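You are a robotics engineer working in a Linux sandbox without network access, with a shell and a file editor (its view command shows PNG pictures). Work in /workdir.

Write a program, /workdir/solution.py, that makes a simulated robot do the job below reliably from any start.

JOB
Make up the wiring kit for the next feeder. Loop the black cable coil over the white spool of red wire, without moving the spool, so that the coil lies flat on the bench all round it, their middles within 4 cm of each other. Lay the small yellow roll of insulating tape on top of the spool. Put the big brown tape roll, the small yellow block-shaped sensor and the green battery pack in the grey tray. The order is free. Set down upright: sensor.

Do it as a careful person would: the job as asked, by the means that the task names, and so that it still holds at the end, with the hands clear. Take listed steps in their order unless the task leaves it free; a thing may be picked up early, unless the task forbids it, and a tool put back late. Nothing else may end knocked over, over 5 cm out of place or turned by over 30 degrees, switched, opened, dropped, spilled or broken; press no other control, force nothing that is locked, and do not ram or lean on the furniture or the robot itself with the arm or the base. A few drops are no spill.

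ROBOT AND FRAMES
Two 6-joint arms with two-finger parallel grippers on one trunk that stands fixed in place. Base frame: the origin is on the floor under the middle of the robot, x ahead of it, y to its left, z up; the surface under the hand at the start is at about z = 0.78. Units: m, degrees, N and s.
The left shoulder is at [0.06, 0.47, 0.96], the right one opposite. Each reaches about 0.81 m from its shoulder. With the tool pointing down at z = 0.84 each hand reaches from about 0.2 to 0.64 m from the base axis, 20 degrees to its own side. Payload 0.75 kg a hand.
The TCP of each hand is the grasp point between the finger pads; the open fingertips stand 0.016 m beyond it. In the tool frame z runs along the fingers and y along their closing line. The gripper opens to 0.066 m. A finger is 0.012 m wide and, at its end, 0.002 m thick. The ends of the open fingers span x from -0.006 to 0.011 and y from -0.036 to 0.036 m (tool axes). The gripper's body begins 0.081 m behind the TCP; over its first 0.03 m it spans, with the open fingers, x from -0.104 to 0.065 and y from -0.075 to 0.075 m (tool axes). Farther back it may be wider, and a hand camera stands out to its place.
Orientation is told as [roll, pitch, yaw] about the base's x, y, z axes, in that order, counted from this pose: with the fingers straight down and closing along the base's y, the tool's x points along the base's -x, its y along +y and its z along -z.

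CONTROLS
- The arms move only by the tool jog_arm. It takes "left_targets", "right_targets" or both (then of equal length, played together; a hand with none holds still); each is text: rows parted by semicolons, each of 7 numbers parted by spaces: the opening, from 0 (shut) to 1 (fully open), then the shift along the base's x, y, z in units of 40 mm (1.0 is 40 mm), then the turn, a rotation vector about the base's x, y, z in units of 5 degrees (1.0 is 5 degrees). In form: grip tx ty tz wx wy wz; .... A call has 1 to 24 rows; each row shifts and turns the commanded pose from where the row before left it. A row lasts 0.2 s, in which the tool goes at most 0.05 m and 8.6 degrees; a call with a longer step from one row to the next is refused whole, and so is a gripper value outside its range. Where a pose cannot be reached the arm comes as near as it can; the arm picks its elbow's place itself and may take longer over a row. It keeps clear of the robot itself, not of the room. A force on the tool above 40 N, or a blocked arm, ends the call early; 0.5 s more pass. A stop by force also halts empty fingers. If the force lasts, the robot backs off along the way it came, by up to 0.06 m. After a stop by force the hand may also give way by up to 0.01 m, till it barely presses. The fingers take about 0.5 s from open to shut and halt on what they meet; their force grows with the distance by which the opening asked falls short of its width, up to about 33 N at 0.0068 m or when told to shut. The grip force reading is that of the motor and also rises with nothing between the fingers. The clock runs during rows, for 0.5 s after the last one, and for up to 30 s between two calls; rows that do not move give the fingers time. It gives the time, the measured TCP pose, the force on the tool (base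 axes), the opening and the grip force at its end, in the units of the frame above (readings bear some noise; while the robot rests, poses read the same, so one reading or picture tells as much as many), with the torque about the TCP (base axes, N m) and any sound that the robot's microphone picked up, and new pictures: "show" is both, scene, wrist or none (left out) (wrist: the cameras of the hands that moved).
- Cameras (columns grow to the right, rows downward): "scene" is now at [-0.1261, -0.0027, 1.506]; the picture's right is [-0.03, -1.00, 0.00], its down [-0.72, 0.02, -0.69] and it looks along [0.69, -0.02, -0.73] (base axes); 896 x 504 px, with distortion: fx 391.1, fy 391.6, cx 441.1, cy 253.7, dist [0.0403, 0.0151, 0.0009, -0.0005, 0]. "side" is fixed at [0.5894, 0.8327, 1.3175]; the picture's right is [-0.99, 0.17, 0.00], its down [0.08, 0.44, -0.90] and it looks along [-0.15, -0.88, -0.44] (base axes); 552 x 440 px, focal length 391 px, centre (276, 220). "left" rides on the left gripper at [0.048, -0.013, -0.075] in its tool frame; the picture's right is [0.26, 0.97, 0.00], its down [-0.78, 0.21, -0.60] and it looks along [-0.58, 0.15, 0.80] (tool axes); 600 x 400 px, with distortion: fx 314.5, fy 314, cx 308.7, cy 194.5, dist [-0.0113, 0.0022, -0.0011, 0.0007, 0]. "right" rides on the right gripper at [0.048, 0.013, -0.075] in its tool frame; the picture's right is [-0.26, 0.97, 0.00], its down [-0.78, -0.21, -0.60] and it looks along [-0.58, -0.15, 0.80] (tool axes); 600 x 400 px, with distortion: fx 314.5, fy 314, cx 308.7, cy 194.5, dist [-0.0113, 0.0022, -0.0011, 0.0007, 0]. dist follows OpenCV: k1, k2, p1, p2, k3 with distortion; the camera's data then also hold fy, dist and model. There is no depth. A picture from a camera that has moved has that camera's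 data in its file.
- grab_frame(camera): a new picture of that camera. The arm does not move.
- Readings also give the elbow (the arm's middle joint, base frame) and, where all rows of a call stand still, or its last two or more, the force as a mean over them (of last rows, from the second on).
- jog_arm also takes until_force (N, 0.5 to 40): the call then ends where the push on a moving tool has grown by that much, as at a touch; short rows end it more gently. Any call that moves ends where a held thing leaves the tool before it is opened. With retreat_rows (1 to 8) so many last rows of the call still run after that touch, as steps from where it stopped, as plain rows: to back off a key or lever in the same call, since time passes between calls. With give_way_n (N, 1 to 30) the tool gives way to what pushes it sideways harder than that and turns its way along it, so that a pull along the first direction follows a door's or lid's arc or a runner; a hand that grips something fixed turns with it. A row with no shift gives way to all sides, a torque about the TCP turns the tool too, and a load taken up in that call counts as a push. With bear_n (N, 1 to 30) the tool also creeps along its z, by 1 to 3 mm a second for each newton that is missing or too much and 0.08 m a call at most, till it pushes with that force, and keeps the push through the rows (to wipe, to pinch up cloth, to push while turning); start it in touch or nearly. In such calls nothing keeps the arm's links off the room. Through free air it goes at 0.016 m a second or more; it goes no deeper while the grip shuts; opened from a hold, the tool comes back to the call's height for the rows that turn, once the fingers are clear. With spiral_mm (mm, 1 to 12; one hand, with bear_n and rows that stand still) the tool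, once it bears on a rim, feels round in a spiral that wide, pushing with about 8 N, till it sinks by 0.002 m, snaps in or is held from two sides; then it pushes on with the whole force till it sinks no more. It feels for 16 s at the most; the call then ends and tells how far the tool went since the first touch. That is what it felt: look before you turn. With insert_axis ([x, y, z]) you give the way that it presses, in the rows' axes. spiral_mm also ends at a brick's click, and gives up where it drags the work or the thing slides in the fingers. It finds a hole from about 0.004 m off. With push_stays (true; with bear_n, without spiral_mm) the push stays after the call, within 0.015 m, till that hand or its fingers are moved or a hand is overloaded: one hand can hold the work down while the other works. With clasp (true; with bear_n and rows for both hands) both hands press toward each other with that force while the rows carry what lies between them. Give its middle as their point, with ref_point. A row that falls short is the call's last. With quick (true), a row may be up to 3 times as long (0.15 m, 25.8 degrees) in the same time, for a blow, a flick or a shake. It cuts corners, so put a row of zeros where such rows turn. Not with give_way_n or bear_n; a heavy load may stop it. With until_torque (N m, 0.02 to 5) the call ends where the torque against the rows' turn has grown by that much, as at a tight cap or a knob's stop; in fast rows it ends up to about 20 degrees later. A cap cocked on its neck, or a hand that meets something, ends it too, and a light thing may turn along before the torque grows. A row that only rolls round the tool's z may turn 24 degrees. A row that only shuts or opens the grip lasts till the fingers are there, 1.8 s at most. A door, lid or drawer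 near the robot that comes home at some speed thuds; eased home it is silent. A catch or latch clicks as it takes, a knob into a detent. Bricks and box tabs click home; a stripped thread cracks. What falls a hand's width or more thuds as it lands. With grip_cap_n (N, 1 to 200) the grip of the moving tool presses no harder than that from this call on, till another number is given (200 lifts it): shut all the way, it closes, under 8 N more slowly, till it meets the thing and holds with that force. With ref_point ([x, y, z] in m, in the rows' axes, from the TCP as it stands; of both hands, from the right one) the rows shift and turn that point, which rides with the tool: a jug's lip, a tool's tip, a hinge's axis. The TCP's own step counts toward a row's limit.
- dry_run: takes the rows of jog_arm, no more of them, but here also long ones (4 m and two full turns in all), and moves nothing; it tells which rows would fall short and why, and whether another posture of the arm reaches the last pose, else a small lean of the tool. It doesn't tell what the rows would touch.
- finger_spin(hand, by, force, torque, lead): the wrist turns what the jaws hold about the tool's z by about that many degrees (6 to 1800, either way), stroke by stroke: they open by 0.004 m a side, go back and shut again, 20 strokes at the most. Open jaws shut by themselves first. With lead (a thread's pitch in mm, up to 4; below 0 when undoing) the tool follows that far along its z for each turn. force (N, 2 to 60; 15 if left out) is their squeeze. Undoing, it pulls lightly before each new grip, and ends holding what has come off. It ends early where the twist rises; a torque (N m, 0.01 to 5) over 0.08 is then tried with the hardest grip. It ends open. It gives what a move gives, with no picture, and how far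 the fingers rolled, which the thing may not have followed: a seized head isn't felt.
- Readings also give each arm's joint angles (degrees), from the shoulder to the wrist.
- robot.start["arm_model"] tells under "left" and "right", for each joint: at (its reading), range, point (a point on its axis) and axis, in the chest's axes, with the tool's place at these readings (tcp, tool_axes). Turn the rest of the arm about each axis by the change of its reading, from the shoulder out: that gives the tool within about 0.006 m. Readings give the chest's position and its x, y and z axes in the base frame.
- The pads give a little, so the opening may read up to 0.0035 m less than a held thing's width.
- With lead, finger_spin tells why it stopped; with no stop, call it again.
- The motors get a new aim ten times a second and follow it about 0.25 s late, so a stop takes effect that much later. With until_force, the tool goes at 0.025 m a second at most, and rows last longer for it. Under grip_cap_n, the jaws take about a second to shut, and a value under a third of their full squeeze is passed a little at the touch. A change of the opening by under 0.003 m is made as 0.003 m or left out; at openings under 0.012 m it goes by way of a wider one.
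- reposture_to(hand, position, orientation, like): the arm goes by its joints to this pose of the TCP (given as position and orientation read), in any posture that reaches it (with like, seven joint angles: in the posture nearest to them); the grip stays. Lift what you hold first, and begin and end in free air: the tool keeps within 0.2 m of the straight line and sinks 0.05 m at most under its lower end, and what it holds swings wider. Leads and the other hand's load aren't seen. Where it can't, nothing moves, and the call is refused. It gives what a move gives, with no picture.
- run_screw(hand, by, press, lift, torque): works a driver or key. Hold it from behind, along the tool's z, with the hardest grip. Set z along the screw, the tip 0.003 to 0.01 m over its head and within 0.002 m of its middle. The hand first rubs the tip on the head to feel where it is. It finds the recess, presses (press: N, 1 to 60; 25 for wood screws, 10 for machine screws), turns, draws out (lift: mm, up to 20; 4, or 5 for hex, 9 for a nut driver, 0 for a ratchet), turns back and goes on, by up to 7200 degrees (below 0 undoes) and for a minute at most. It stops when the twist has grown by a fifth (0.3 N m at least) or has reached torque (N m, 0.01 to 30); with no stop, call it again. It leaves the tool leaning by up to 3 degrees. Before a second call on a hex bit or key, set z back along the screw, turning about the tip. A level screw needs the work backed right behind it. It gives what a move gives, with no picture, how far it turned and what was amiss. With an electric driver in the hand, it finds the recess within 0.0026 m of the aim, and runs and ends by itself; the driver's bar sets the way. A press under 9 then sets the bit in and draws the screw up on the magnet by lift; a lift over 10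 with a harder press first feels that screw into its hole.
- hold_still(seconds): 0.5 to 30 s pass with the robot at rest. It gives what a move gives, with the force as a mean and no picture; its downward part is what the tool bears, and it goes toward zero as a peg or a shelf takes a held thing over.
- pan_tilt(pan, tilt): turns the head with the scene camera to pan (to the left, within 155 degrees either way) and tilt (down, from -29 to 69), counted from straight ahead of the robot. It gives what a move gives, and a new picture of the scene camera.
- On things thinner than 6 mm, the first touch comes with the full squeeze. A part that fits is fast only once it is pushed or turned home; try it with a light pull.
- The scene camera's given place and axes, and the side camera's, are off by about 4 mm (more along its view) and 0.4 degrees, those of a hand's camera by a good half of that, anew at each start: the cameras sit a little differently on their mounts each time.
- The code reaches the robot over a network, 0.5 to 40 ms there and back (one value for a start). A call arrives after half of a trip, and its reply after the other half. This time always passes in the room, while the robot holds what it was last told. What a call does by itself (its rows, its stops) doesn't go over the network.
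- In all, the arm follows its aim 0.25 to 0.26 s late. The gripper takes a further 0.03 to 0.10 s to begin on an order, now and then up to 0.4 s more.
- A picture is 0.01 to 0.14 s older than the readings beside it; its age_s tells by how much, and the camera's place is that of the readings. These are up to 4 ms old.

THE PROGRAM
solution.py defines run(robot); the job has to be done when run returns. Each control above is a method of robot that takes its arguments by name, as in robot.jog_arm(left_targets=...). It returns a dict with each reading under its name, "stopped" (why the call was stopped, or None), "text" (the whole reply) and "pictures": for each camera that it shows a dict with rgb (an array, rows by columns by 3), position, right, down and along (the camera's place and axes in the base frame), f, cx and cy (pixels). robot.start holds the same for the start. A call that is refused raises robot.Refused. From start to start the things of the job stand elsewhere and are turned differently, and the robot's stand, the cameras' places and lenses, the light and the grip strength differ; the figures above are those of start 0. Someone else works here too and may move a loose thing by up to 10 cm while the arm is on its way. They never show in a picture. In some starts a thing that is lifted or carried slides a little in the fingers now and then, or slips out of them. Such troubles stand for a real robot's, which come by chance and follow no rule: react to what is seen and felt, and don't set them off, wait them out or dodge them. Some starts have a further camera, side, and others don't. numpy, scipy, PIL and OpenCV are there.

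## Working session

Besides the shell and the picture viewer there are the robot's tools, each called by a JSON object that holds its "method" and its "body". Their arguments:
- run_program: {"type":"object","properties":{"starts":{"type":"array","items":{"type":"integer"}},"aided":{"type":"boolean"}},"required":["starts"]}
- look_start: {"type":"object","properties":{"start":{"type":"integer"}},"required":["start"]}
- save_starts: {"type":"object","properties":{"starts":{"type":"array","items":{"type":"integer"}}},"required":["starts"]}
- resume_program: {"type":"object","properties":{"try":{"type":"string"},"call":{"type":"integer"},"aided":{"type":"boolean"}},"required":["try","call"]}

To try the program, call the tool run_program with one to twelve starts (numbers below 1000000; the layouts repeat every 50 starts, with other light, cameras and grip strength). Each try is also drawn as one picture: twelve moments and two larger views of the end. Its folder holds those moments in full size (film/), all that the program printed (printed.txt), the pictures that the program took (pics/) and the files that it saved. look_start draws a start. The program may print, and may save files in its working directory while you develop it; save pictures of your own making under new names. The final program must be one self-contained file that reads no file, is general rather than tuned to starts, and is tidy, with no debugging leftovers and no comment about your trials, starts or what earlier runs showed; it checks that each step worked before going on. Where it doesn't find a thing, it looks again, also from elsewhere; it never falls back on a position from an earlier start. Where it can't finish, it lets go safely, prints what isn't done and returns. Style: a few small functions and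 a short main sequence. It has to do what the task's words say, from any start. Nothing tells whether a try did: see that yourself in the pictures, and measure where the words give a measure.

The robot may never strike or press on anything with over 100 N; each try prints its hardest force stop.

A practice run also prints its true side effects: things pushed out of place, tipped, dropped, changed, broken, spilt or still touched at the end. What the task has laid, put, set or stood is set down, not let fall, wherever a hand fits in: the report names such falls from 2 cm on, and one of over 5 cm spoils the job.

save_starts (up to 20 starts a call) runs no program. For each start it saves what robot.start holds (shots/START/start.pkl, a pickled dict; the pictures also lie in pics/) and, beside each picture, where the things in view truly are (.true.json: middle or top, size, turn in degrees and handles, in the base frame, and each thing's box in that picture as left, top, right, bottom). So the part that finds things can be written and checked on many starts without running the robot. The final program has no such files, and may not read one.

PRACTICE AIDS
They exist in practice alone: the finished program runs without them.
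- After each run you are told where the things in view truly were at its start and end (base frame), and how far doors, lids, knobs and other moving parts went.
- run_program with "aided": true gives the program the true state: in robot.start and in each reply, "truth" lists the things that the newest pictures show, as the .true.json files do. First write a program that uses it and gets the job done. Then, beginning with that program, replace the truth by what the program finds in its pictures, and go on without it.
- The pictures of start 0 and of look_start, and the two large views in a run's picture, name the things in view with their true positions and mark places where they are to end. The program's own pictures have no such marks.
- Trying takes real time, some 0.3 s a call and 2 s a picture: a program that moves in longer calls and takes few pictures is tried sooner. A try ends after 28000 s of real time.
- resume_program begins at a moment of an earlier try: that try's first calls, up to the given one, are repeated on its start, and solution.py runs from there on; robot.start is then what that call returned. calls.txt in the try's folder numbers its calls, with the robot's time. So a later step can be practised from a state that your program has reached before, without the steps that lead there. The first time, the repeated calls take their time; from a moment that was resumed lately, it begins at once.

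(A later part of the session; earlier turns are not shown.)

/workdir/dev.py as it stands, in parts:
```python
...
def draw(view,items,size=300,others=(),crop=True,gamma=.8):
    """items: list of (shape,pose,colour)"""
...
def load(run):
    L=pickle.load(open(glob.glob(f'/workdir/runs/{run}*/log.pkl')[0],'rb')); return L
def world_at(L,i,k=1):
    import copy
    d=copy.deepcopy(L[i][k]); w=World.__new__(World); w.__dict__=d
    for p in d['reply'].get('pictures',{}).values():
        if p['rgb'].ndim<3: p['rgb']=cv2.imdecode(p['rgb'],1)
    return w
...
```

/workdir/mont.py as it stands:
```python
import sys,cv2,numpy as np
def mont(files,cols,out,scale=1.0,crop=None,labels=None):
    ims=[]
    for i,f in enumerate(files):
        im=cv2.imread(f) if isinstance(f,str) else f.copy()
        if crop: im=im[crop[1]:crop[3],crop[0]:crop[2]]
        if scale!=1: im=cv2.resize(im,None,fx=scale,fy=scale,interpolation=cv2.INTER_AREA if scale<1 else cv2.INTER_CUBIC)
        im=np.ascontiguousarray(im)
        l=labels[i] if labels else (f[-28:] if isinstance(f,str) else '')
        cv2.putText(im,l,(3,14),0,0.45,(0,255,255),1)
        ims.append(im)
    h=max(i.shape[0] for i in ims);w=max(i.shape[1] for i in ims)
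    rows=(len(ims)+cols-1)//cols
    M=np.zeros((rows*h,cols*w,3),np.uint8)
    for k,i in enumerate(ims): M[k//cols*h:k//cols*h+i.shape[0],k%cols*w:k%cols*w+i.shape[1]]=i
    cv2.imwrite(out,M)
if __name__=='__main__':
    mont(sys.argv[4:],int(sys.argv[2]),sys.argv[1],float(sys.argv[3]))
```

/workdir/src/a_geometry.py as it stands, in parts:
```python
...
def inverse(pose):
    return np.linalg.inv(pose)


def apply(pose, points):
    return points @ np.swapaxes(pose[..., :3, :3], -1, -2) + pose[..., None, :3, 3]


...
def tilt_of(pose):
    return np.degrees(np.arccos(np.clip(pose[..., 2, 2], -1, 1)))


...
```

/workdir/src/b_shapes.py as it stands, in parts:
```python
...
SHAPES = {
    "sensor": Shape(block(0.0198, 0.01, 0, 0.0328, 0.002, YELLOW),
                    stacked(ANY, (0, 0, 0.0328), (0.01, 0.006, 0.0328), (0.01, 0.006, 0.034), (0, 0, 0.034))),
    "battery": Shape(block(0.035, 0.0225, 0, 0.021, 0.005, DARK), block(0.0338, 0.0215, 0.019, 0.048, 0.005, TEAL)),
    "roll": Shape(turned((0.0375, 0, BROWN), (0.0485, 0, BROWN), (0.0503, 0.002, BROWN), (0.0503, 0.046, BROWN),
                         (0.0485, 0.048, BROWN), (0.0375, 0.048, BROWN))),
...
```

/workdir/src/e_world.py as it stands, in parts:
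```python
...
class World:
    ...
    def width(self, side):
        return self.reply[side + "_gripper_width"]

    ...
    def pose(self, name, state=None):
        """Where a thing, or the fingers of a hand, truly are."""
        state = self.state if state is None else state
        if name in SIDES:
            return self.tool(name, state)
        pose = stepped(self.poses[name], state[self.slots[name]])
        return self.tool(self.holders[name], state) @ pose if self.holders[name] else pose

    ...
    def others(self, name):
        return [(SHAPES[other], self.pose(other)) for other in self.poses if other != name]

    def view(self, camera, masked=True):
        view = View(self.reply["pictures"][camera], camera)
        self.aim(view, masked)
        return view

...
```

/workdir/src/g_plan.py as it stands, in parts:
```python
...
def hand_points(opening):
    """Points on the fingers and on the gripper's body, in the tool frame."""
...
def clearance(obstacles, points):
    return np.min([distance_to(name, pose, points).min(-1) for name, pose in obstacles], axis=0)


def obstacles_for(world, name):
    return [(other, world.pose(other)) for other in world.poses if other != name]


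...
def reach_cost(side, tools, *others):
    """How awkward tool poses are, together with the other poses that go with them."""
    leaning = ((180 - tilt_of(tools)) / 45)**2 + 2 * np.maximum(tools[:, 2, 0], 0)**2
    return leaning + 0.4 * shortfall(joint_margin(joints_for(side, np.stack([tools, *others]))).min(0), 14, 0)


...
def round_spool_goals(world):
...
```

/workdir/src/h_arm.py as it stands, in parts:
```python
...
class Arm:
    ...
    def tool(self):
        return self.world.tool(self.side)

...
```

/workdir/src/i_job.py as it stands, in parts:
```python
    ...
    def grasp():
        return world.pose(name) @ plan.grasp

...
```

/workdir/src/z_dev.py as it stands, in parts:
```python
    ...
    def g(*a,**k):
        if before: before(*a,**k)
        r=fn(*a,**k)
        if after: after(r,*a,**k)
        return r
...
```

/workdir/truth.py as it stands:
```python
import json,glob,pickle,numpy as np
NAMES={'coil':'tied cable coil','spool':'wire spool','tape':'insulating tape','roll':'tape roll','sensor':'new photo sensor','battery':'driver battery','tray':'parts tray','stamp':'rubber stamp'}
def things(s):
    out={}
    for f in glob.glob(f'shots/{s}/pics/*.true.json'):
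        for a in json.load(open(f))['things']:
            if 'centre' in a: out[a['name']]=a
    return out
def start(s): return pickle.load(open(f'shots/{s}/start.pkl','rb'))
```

{"method": "run_program", "body": {"starts": [0,1,8,5], "aided": true}}

```text
start 0: the program ran to its end; ended at 477 s after 266 calls; force stops 0; side effects: none; picture: runs/011_start0/film.png
truly, at the start (base frame, m): tied cable coil middle [0.472, -0.365, 0.805], turned -94.0 degrees; assembly bench near end top [0.6, -0.2, 0.78], turned 180.0 degrees; insulating tape middle [0.318, -0.147, 0.789], turned -68.0 degrees; wire spool middle [0.521, -0.145, 0.812], turned 180.0 degrees; tape roll middle [0.311, 0.112, 0.804], turned 5.0 degrees; parts tray top [0.582, 0.053, 0.784], turned 25.0 degrees; new photo sensor middle [0.311, 0.21, 0.797], turned -59.0 degrees; driver battery middle [0.473, 0.279, 0.804], turned 57.0 degrees; parts tray middle [0.582, 0.053, 0.795], turned 25.0 degrees; rubber stamp middle [0.4, 0.45, 0.819], turned 180.0 degrees
truly, at the end (base frame, m): tied cable coil middle [0.521, -0.143, 0.805], turned -42.0 degrees; assembly bench near end top [0.6, -0.2, 0.78], turned 180.0 degrees; insulating tape middle [0.522, -0.145, 0.853], turned -88.0 degrees; wire spool middle [0.521, -0.145, 0.812], turned 180.0 degrees; tape roll middle [0.611, 0.082, 0.807], turned 13.0 degrees; parts tray top [0.578, 0.076, 0.784], turned 15.0 degrees; new photo sensor middle [0.518, 0.102, 0.8], turned 14.0 degrees; driver battery middle [0.531, 0.045, 0.807], turned 101.0 degrees; test feeder plug middle [0.4, -0.6, 0.828], turned 180.0 degrees; rubber stamp middle [0.4, 0.45, 0.819], turned 180.0 degrees; ink pad middle [0.36, 0.62, 0.788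], turned 180.0 degrees; test feeder outfeed shaft middle [0.454, -0.827, 0.896], turned to 0.0 degrees (shut 0.0, open 360.0); test feeder outfeed shaft middle [0.489, -0.827, 0.913], turned to 0.0 degrees (shut 0.0, open 360.0); test feeder outfeed shaft middle [0.525, -0.827, 0.931], turned to 0.0 degrees (shut 0.0, open 360.0); test feeder gate middle [0.574, -0.827, 1.171], slid to 0.0037 (shut 0.0, open 0.008); test feeder outfeed shaft middle [0.561, -0.827, 0.949], turned to 0.0 degrees (shut 0.0, open 360.0)
truly, parts that move: test feeder outfeed shaft turns from 0 (shut) to 360 (open) degrees: 0 at the start, 0 to 0 on the way, 0 at the end; test feeder outfeed shaft turns from 0 (shut) to 360 (open) degrees: 0 at the start, 0 to 0 on the way, 0 at the end; test feeder gate slides from 0 (shut) to 8 (open) mm: 3.7 at the start, 3.7 to 3.7 on the way, 3.7 at the end; test feeder gate knob turns from 0 (shut) to 180 (open) degrees: 90 at the start, 90 to 90 on the way, 90 at the end; test feeder outfeed shaft turns from 0 (shut) to 360 (open) degrees: 0 at the start, 0 to 0 on the way, 0 at the end; test feeder outfeed shaft turns from 0 (shut) to 360 (open) degrees: 0 at the start, 0 to 0 on the way, 0 at the end; test feeder outfeed shaft turns from 0 (shut) to 360 (open) degrees: 0 at the start, 0 to 0 on the way, 0 at the end; test feeder outfeed shaft turns from 0 (shut) to 360 (open) degrees: 0 at the start, 0 to 0 on the way, 0 at the end

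start 1: the program ran to its end; ended at 370 s after 207 calls; force stops 0; side effects: none; picture: runs/011_start1/film.png
truly, at the start (base frame, m): tied cable coil middle [0.4, -0.396, 0.805], turned 83.0 degrees; assembly bench near end top [0.6, -0.25, 0.78], turned -180.0 degrees; insulating tape middle [0.29, -0.211, 0.789], turned -74.0 degrees; wire spool middle [0.413, -0.185, 0.812], turned -180.0 degrees; tape roll middle [0.374, 0.096, 0.804], turned -17.0 degrees; parts tray top [0.522, 0.098, 0.784], turned 90.0 degrees; new photo sensor middle [0.219, 0.253, 0.797], turned -131.0 degrees; driver battery middle [0.265, 0.33, 0.804], turned -176.0 degrees; parts tray middle [0.522, 0.098, 0.795], turned 90.0 degrees; rubber stamp middle [0.4, 0.4, 0.819], turned -180.0 degrees; pliers middle [0.649, 0.308, 0.788], turned 180.0 degrees
truly, at the end (base frame, m): tied cable coil middle [0.413, -0.188, 0.805], turned 44.0 degrees; assembly bench near end top [0.6, -0.25, 0.78], turned -180.0 degrees; insulating tape middle [0.413, -0.186, 0.853], turned -89.0 degrees; wire spool middle [0.413, -0.185, 0.812], turned 180.0 degrees; tape roll middle [0.527, 0.063, 0.807], turned -12.0 degrees; parts tray top [0.522, 0.098, 0.784], turned 90.0 degrees; new photo sensor middle [0.479, 0.14, 0.8], turned -90.0 degrees; driver battery middle [0.537, 0.146, 0.807], turned -177.0 degrees; test feeder plug middle [0.4, -0.65, 0.828], turned -180.0 degrees; ink pad middle [0.36, 0.57, 0.788], turned -180.0 degrees; rubber stamp middle [0.4, 0.4, 0.819], turned -180.0 degrees; test feeder outfeed shaft middle [0.454, -0.877, 0.896], turned to 0.0 degrees (shut 0.0, open 360.0); test feeder outfeed shaft middle [0.489, -0.877, 0.913], turned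 to 0.0 degrees (shut 0.0, open 360.0); test feeder outfeed shaft middle [0.526, -0.877, 0.931], turned to 0.0 degrees (shut 0.0, open 360.0); test feeder outfeed shaft middle [0.561, -0.877, 0.949], turned to 0.0 degrees (shut 0.0, open 360.0); test record pad middle [0.62, 0.59, 0.783], turned -180.0 degrees
truly, parts that move: test feeder outfeed shaft turns from 0 (shut) to 360 (open) degrees: 0 at the start, 0 to 0 on the way, 0 at the end; test feeder outfeed shaft turns from 0 (shut) to 360 (open) degrees: 0 at the start, 0 to 0 on the way, 0 at the end; test feeder outfeed shaft turns from 0 (shut) to 360 (open) degrees: 0 at the start, 0 to 0 on the way, 0 at the end; test feeder outfeed shaft turns from 0 (shut) to 360 (open) degrees: 0 at the start, 0 to 0 on the way, 0 at the end; test feeder outfeed shaft turns from 0 (shut) to 360 (open) degrees: 0 at the start, 0 to 0 on the way, 0 at the end; test feeder gate slides from 0 (shut) to 8 (open) mm: 3.7 at the start, 3.7 to 3.7 on the way, 3.7 at the end; test feeder outfeed shaft turns from 0 (shut) to 360 (open) degrees: 0 at the start, 0 to 0 on the way, 0 at the end; test feeder gate knob turns from 0 (shut) to 180 (open) degrees: 90 at the start, 90 to 90 on the way, 90 at the end

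start 8: the program ran to its end; ended at 358 s after 191 calls; force stops 0; side effects: none; picture: runs/011_start8/film.png
truly, at the start (base frame, m): tied cable coil middle [0.345, -0.358, 0.805], turned -9.0 degrees; assembly bench near end top [0.6, -0.2, 0.78], turned -180.0 degrees; insulating tape middle [0.257, -0.05, 0.789], turned 11.0 degrees; wire spool middle [0.542, -0.161, 0.812], turned -180.0 degrees; tape roll middle [0.368, 0.144, 0.804], turned -86.0 degrees; parts tray top [0.579, 0.138, 0.784], turned -1.0 degrees; new photo sensor middle [0.238, 0.185, 0.797], turned -63.0 degrees; driver battery middle [0.354, 0.323, 0.804], turned 162.0 degrees; parts tray middle [0.579, 0.138, 0.795], turned -1.0 degrees; rubber stamp middle [0.4, 0.45, 0.819], turned -180.0 degrees; pliers middle [0.649, 0.358, 0.788], turned 180.0 degrees
truly, at the end (base frame, m): tied cable coil middle [0.541, -0.162, 0.805], turned -12.0 degrees; assembly bench near end top [0.6, -0.2, 0.78], turned -180.0 degrees; insulating tape middle [0.542, -0.161, 0.853], turned -20.0 degrees; wire spool middle [0.542, -0.161, 0.812], turned -180.0 degrees; tape roll middle [0.615, 0.136, 0.807], turned -53.0 degrees; parts tray top [0.579, 0.138, 0.784], turned -1.0 degrees; new photo sensor middle [0.541, 0.18, 0.8], turned -1.0 degrees; driver battery middle [0.529, 0.122, 0.807], turned 84.0 degrees; test feeder plug middle [0.4, -0.6, 0.828], turned -180.0 degrees; rubber stamp middle [0.4, 0.45, 0.819], turned -180.0 degrees; ink pad middle [0.36, 0.62, 0.788], turned -180.0 degrees; test feeder outfeed shaft middle [0.454, -0.827, 0.896], turned to 0.0 degrees (shut 0.0, open 360.0); test feeder outfeed shaft middle [0.489, -0.827, 0.913], turned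 to 0.0 degrees (shut 0.0, open 360.0); test feeder outfeed shaft middle [0.526, -0.827, 0.931], turned to 0.0 degrees (shut 0.0, open 360.0); test feeder outfeed shaft middle [0.561, -0.827, 0.949], turned to 0.0 degrees (shut 0.0, open 360.0); test feeder gate middle [0.574, -0.827, 1.171], slid to 0.0037 (shut 0.0, open 0.008)
truly, parts that move: test feeder outfeed shaft turns from 0 (shut) to 360 (open) degrees: 0 at the start, 0 to 0 on the way, 0 at the end; test feeder outfeed shaft turns from 0 (shut) to 360 (open) degrees: 0 at the start, 0 to 0 on the way, 0 at the end; test feeder gate knob turns from 0 (shut) to 180 (open) degrees: 90 at the start, 90 to 90 on the way, 90 at the end; test feeder gate slides from 0 (shut) to 8 (open) mm: 3.7 at the start, 3.7 to 3.7 on the way, 3.7 at the end; test feeder outfeed shaft turns from 0 (shut) to 360 (open) degrees: 0 at the start, 0 to 0 on the way, 0 at the end; test feeder outfeed shaft turns from 0 (shut) to 360 (open) degrees: 0 at the start, 0 to 0 on the way, 0 at the end; test feeder outfeed shaft turns from 0 (shut) to 360 (open) degrees: 0 at the start, 0 to 0 on the way, 0 at the end

start 5: the program ran to its end; ended at 349 s after 191 calls; force stops 0; side effects: none; picture: runs/011_start5/film.png
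truly, at the start (base frame, m): tied cable coil middle [0.457, -0.413, 0.805], turned -82.0 degrees; assembly bench near end top [0.6, -0.25, 0.78], turned -180.0 degrees; insulating tape middle [0.271, -0.295, 0.789], turned 31.0 degrees; wire spool middle [0.476, -0.134, 0.812], turned -180.0 degrees; tape roll middle [0.257, 0.068, 0.804], turned 98.0 degrees; parts tray top [0.516, 0.043, 0.784], turned -16.0 degrees; new photo sensor middle [0.283, 0.335, 0.797], turned 171.0 degrees; driver battery middle [0.313, 0.203, 0.804], turned -41.0 degrees; parts tray middle [0.516, 0.043, 0.795], turned -16.0 degrees; rubber stamp middle [0.4, 0.4, 0.819], turned -180.0 degrees
truly, at the end (base frame, m): tied cable coil middle [0.475, -0.131, 0.805], turned -66.0 degrees; assembly bench near end top [0.6, -0.25, 0.78], turned -180.0 degrees; insulating tape middle [0.476, -0.134, 0.853], turned 32.0 degrees; wire spool middle [0.476, -0.134, 0.812], turned -180.0 degrees; tape roll middle [0.556, 0.045, 0.807], turned 146.0 degrees; new photo sensor middle [0.489, 0.108, 0.8], turned 165.0 degrees; driver battery middle [0.47, 0.053, 0.807], turned -100.0 degrees; test feeder plug middle [0.4, -0.65, 0.828], turned -180.0 degrees; ink pad middle [0.36, 0.57, 0.788], turned -180.0 degrees; rubber stamp middle [0.4, 0.4, 0.819], turned -180.0 degrees; test feeder outfeed shaft middle [0.454, -0.877, 0.896], turned to 0.0 degrees (shut 0.0, open 360.0); test feeder outfeed shaft middle [0.489, -0.877, 0.913], turned to 0.0 degrees (shut 0.0, open 360.0); test feeder outfeed shaft middle [0.526, -0.877, 0.931], turned to 0.0 degrees (shut 0.0, open 360.0); test record pad middle [0.62, 0.59, 0.783], turned -180.0 degrees; test feeder outfeed shaft middle [0.561,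 -0.877, 0.949], turned to 0.0 degrees (shut 0.0, open 360.0); test feeder gate middle [0.574, -0.877, 1.171], slid to 0.0037 (shut 0.0, open 0.008)
truly, parts that move: test feeder outfeed shaft turns from 0 (shut) to 360 (open) degrees: 0 at the start, 0 to 0 on the way, 0 at the end; test feeder outfeed shaft turns from 0 (shut) to 360 (open) degrees: 0 at the start, 0 to 0 on the way, 0 at the end; test feeder outfeed shaft turns from 0 (shut) to 360 (open) degrees: 0 at the start, 0 to 0 on the way, 0 at the end; test feeder outfeed shaft turns from 0 (shut) to 360 (open) degrees: 0 at the start, 0 to 0 on the way, 0 at the end; test feeder gate slides from 0 (shut) to 8 (open) mm: 3.7 at the start, 3.7 to 3.7 on the way, 3.7 at the end
```

```bash
cd /workdir; python3 sm.py 011
```

```text
== 011_start0 
  tray l0.4 t10 w0.0022 down[ low0.3 t0.4] 
  tape r1.6 t-0 w0.0134 down[e(-3,-1,0 tilt 0/2) low-0.3 t0.4] 
  coil r2.5 t-0 w0.0479 sag167 L19:spoo@r:gone0.11/0.3e(-3,-1,0) L19:coil@r*:moved0.55/0.5e(-1,-2,10 tilt 11/1) L19:coil@s*:moved0.70/0.7e(1,0,-2 tilt 3/1) <the spool is not where it was (gone)> L20:spoo@s:found0.59/1.0e(-4,-1,0) <there is no way to set the coil down> <there is no way to set the coil down> sag159 {c108 miss -1.7 -1. -7.7} down[e(-2,-1,-1 tilt 1/1) low13.0 t0.7] L27:spoo@r:gone0.20/0.3e(-4,-1,0) 
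  sensor l0.5 t7 w0.0388 L34:tray@l:moved0.53/0.9e(9,0,0,-0d) <the tray is not where it was (moved)> L35:tray@l:moved0.81/0.8e(-2,-2,0,-0d) L38:tray@l:moved0.57/0.9e(7,-1,0,-0d) <the tray is not where it was (moved)> down[e(-1,-2,1,1d tilt 0/2) low0.5 t1.0] 
  battery l0.8 t23 w0.0444 L48:batt@l*:moved0.48/0.7e(1,-7,-2,-1d tilt 2/2) down[e(0,-7,-1,0d tilt 0/1) low3.0 t1.6] 
  roll l1.2 t28 L55:sens@l:moved0.37/0.5e(-29,-16,1,27d) L55:sens@s:moved0.58/1.0e(-4,-4,2,1d) w0.012 L56:roll@l*:moved0.76/0.5e(0,-2,0 tilt 6/6) down[e(-1,-3,1 tilt 0/1) low-0.1 t0.6] <not done: []> <cpu 88 calls 266 looks 62>
== 011_start1 
  tape r1.5 t-0 w0.013 down[e(-1,-1,0 tilt 0/1) low-0.0 t0.2] 
  coil r2.5 t-0 w0.047 sag166 L15:coil@r*:moved0.56/0.4e(1,-2,-15 tilt 10/0) <the coil is not where it was (moved)> sag164 L18:coil@r*:moved0.73/0.4e(5,0,15 tilt 13/1) L18:spoo@s:gone0.05/1.0e(-1,-2,0) L18:coil@s*:moved0.68/0.9e(1,-3,-2 tilt 0/1) <the spool is not where it was (gone)> L19:spoo@s:found0.54/1.0e(-2,-2,0) sag166 down[e(-1,-1,2 tilt 0/2) low1.5 t0.6] L24:spoo@r:gone0.21/0.3e(-1,-1,0) 
  sensor l0.3 t0 L27:batt@l:gone0.05/1.0e(2,-2,0,-0d) w0.039 down[e(1,-5,1,-0d tilt 1/2) low-0.6 t0.4] 
  battery l0.4 t8 w0.0447 down[e(4,-5,-1,-1d tilt 1/1) low0.7 t0.7] 
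  roll l0.5 t10 w0.0112 down[e(3,-4,0) low-1.3 t0.5] <not done: []> <cpu 69 calls 207 looks 50>
== 011_start5 
  tray l0.2 t-0 L2:tray@l:moved0.61/0.4e(2,16,0,-0d) <the tray is not where it was (moved)> 
  tape r1.6 t-0 w0.0138 down[e(0,1,1 tilt 0/1) low0.1 t0.1] 
  coil r2.5 t-0 w0.0493 L14:coil@r*:moved0.74/0.5e(-1,-1,-3 tilt 17/14) sag153 L16:tray@s:moved0.48/1.0e(-7,-4,0,-0d) down[e(1,-1,-7 tilt 1/7) low8.0 t0.3] L18:spoo@r:gone0.19/0.5e(-2,0,0) L18:tray@s:moved0.50/1.0e(-8,-3,0,0d) 
  sensor l0.3 t0 w0.039 down[e(-6,-3,-1,-1d) low-2.5 t0.2] 
  battery l0.4 t8 w0.0448 down[e(-3,-3,-1,-0d tilt 0/1) low-2.3 t0.4] 
  roll l0.9 t20 w0.0122 down[e(-2,-1,0 tilt 0/1) low-1.5 t0.8] <not done: []> <cpu 63 calls 191 looks 44>
== 011_start8 
  tape r1.5 t-0 w0.0138 down[e(-2,-3,-1 tilt 0/1) low-0.6 t0.3] 
  coil r2.6 t-0 w0.0486 sag160 L15:tape@r:gone0.44/0.2e(-1,-4,1) down[e(-1,0,1 tilt 2/1) low1.8 t0.1] 
  sensor l0.3 t-0 w0.039 down[e(0,-2,1,0d tilt 1/1) low-0.2 t0.5] 
  battery l0.4 t8 w0.0447 down[e(1,-3,-2,-0d) low-3.1 t0.5] 
  roll l0.9 t20 L35:sens@l:gone0.12/0.6e(0,-1,1,0d) L36:batt@l:gone0.29/1.0e(0,-2,1,0d) w0.012 L37:sens@l:moved0.77/1.0e(-97,-21,-2,-57d) L38:sens@s:gone0.00/1.0e(-97,-22,-2,-57d) L39:sens@s:gone0.00/1.0e(-97,-22,-2,-57d) L40:sens@s:moved0.33/1.0e(-1,1,1,5d) down[e(0,-1,0 tilt 0/1) low-1.8 t0.2] <not done: []> <cpu 72 calls 191 looks 43>
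```

```bash
cd /workdir; export OMP_NUM_THREADS=1; cat > vw.py <<'EOF'
from dev import *
import sys
# usage: run:L:cam:name ...   yellow = expected, red = after, green = truth
ims=[]; cache={}
for a in sys.argv[1:]:
    run,i,cam,name=a.split(':')[:4]; i=int(i); L=cache.get(run) or cache.setdefault(run,load(run)); w0,w1=world_at(L,i,0),world_at(L,i,1)
    if cam=='s': cam='scene'
    else: cam='left' if cam=='l' else 'right'
    w0.reply=w1.reply; v=w0.view(cam); items=[]
    if name in w0.poses: items.append((SHAPES[name],w0.pose(name),(0,255,255)))
    if name in w1.poses: items.append((SHAPES[name],w1.pose(name),(0,0,255)))
    if cam=='scene' and items: im=np.zeros((280,420,3),'uint8'); im[:,70:350]=draw(v,items,280,w0.others(name),gamma=.7)
    else: im=cv2.resize(draw(v,items or [(SHAPES['tray'],w1.pose('tray'),(0,0,0))],420,w0.others(name),crop=False,gamma=.7),(420,280))
    cv2.putText(im,a,(3,12),0,.42,(255,255,255),1); ims.append(im)
ims+=[ims[0]*0]*(-len(ims)%3)
cv2.imwrite('v/a.png',np.vstack([np.hstack(ims[k:k+3]) for k in range(0,len(ims),3)]))
EOF
python3 vw.py 011_start0:19:r:coil 011_start0:19:r:spool 011_start1:18:r:coil 011_start0:34:l:tray 011_start5:2:l:tray 011_start5:16:s:tray 011_start0:48:l:battery 011_start0:55:l:sensor 011_start8:37:l:sensor 011_start8:36:l:battery 011_start1:18:s:spool 011_start1:27:l:battery
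```

```text
(no output)
```

View /workdir/v/a.png

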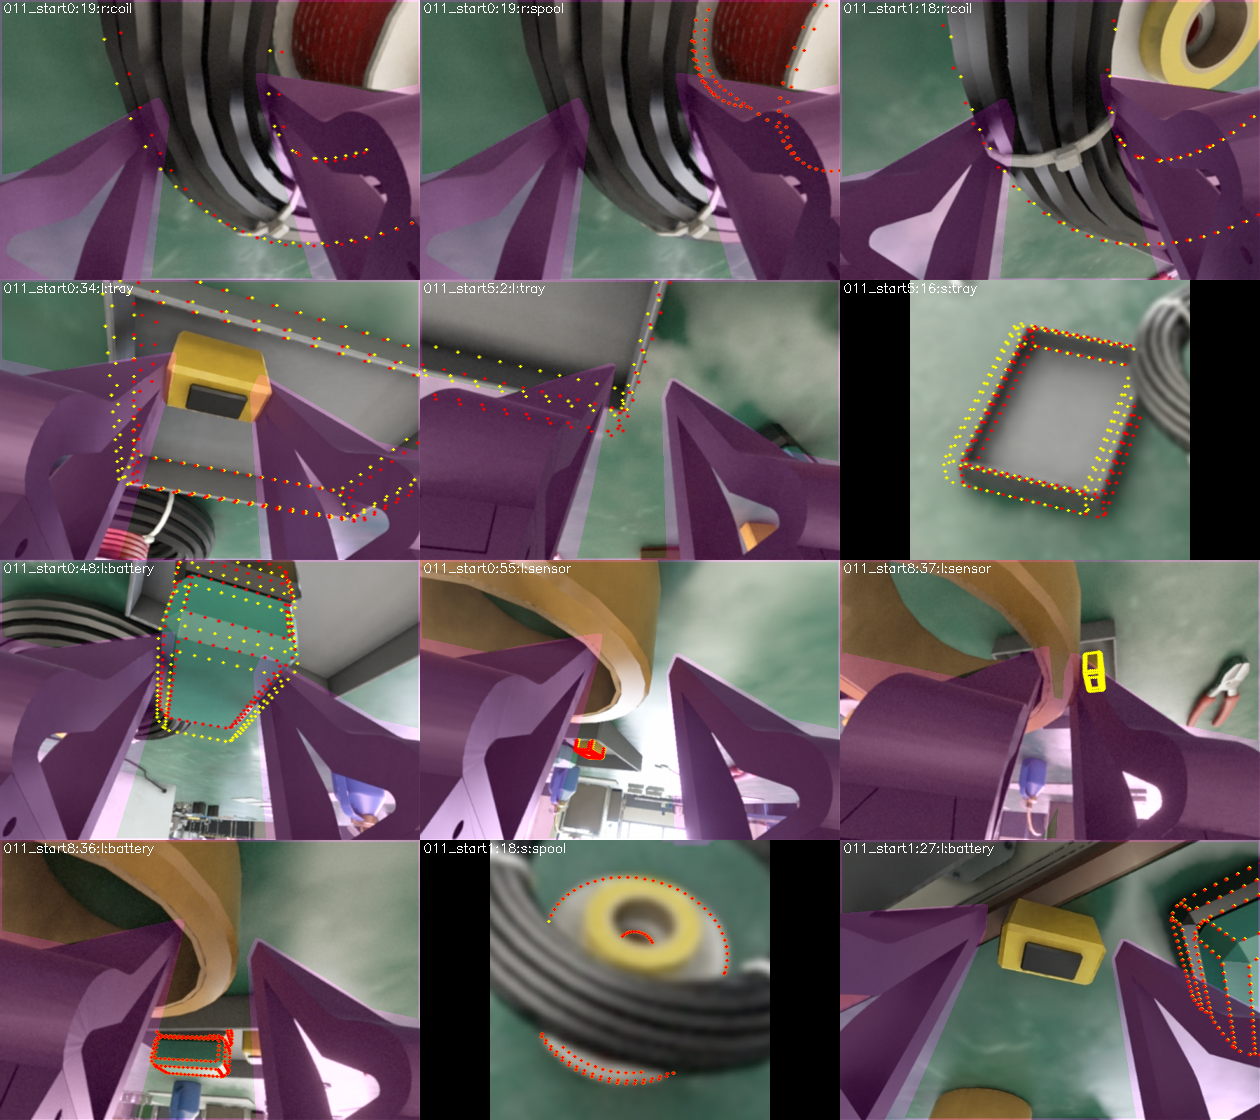

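```bash
cd /workdir; export OMP_NUM_THREADS=1; cat > t15.py <<'EOF'
from dev import *
L=load('011_start0')
for i in (19,20,21,22,23):
    w=world_at(L,i); tool=w.tool('right'); grasp=inverse(w.pose('coil'))@tool; g,c=round_spool_goals(w); T=g@grasp
    f,b=(apply(T,p) for p in hand_points(w.width('right')+.009)); ob=obstacles_for(w,'coil')
    a=[t for t in w.reply['truth'] if 'coil' in t['name']]
    print(i,'rel',round(180-tilt_of(grasp)),grasp[:3,3].round(3),'tilt',tilt_of(w.pose('coil')).round(),a and a[0]['tilt'],len(g),np.isfinite(reach_cost('right',T)).sum(),'fz',f[...,2].min(-1).max().round(4),'fc',clearance(ob,f).max().round(4),'bc',clearance(ob,b).max().round(3),w.width('right'))
EOF
python3 t15.py; grep -E '^ *L(1[5-9]|2[0-6]) ' runs/011_start0/out.txt | grep -oE '^ *L[0-9]+|coil@[^ ]*( tilt [^ ]*)?' | tr '\n' ' '
```

```text
19 rel 16 [-0.049 -0.078  0.021] tilt 3.0 1 1152 494 fz 0.7866 fc 0.0174 bc 0.05 0.0451
20 rel 16 [-0.049 -0.078  0.021] tilt 13.0 17 1152 508 fz 0.7868 fc 0.018 bc 0.051 0.0438
21 rel 20 [-0.054 -0.072  0.017] tilt 17.0 18 1152 480 fz 0.7812 fc 0.0165 bc 0.052 0.0438
22 rel 20 [-0.054 -0.071  0.017] tilt 17.0 18 1152 484 fz 0.7817 fc 0.0163 bc 0.053 0.0438
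23 rel 20 [-0.054 -0.071  0.018] tilt 17.0 18 1152 480 fz 0.782 fc 0.0163 bc 0.053 0.0438
  L15 coil@r:0.51/0.6e(-4,-2,-1) coil@s:0.69/0.7   L16 coil@r*:0.73/0.4e(-2,-2,3 tilt 5/7) coil@s*:0.47/0.7e(-3,-2,2 tilt 6/7)   L17 coil@r*:0.69/0.3e(-3,-2,1 tilt 1/3) coil@s*:0.63/0.7e(-4,-1,1 tilt 1/3)   L18 coil@r*:0.64/0.3e(-3,-1,1 tilt 1/1) coil@s*:0.62/0.7e(-4,0,1 tilt 1/1)   L19 coil@r*:moved0.55/0.5e(-1,-2,10 tilt 11/1) coil@s*:moved0.70/0.7e(1,0,-2 tilt 3/1)   L20   L21 coil@r*:0.45/0.3e(-2,2,8 tilt 14/18) coil@s*:0.43/0.8e(-4,1,3 tilt 17/18)   L22 coil@r*:0.47/0.4e(-4,0,5 tilt 16/18) coil@s*:0.49/0.9e(-4,0,3 tilt 17/18)   L23 coil@r*:0.60/0.4e(-3,0,4 tilt 16/18) coil@s*:0.50/0.9e(-3,0,3 tilt 17/18)   L24 coil@r*:0.67/0.4e(-2,-1,1 tilt 0/1) coil@s*:0.63/0.8e(-3,0,0 tilt 0/1)   L25 coil@r*:0.50/0.4e(-1,0,-1) coil@s*:0.62/0.8e(-1,0,-1)   L26 coil@r*:0.55/0.4e(-2,-1,-1 tilt 1/1) coil@s*:0.65/0.8e(-2,-1,-1 tilt 1/1) 
```

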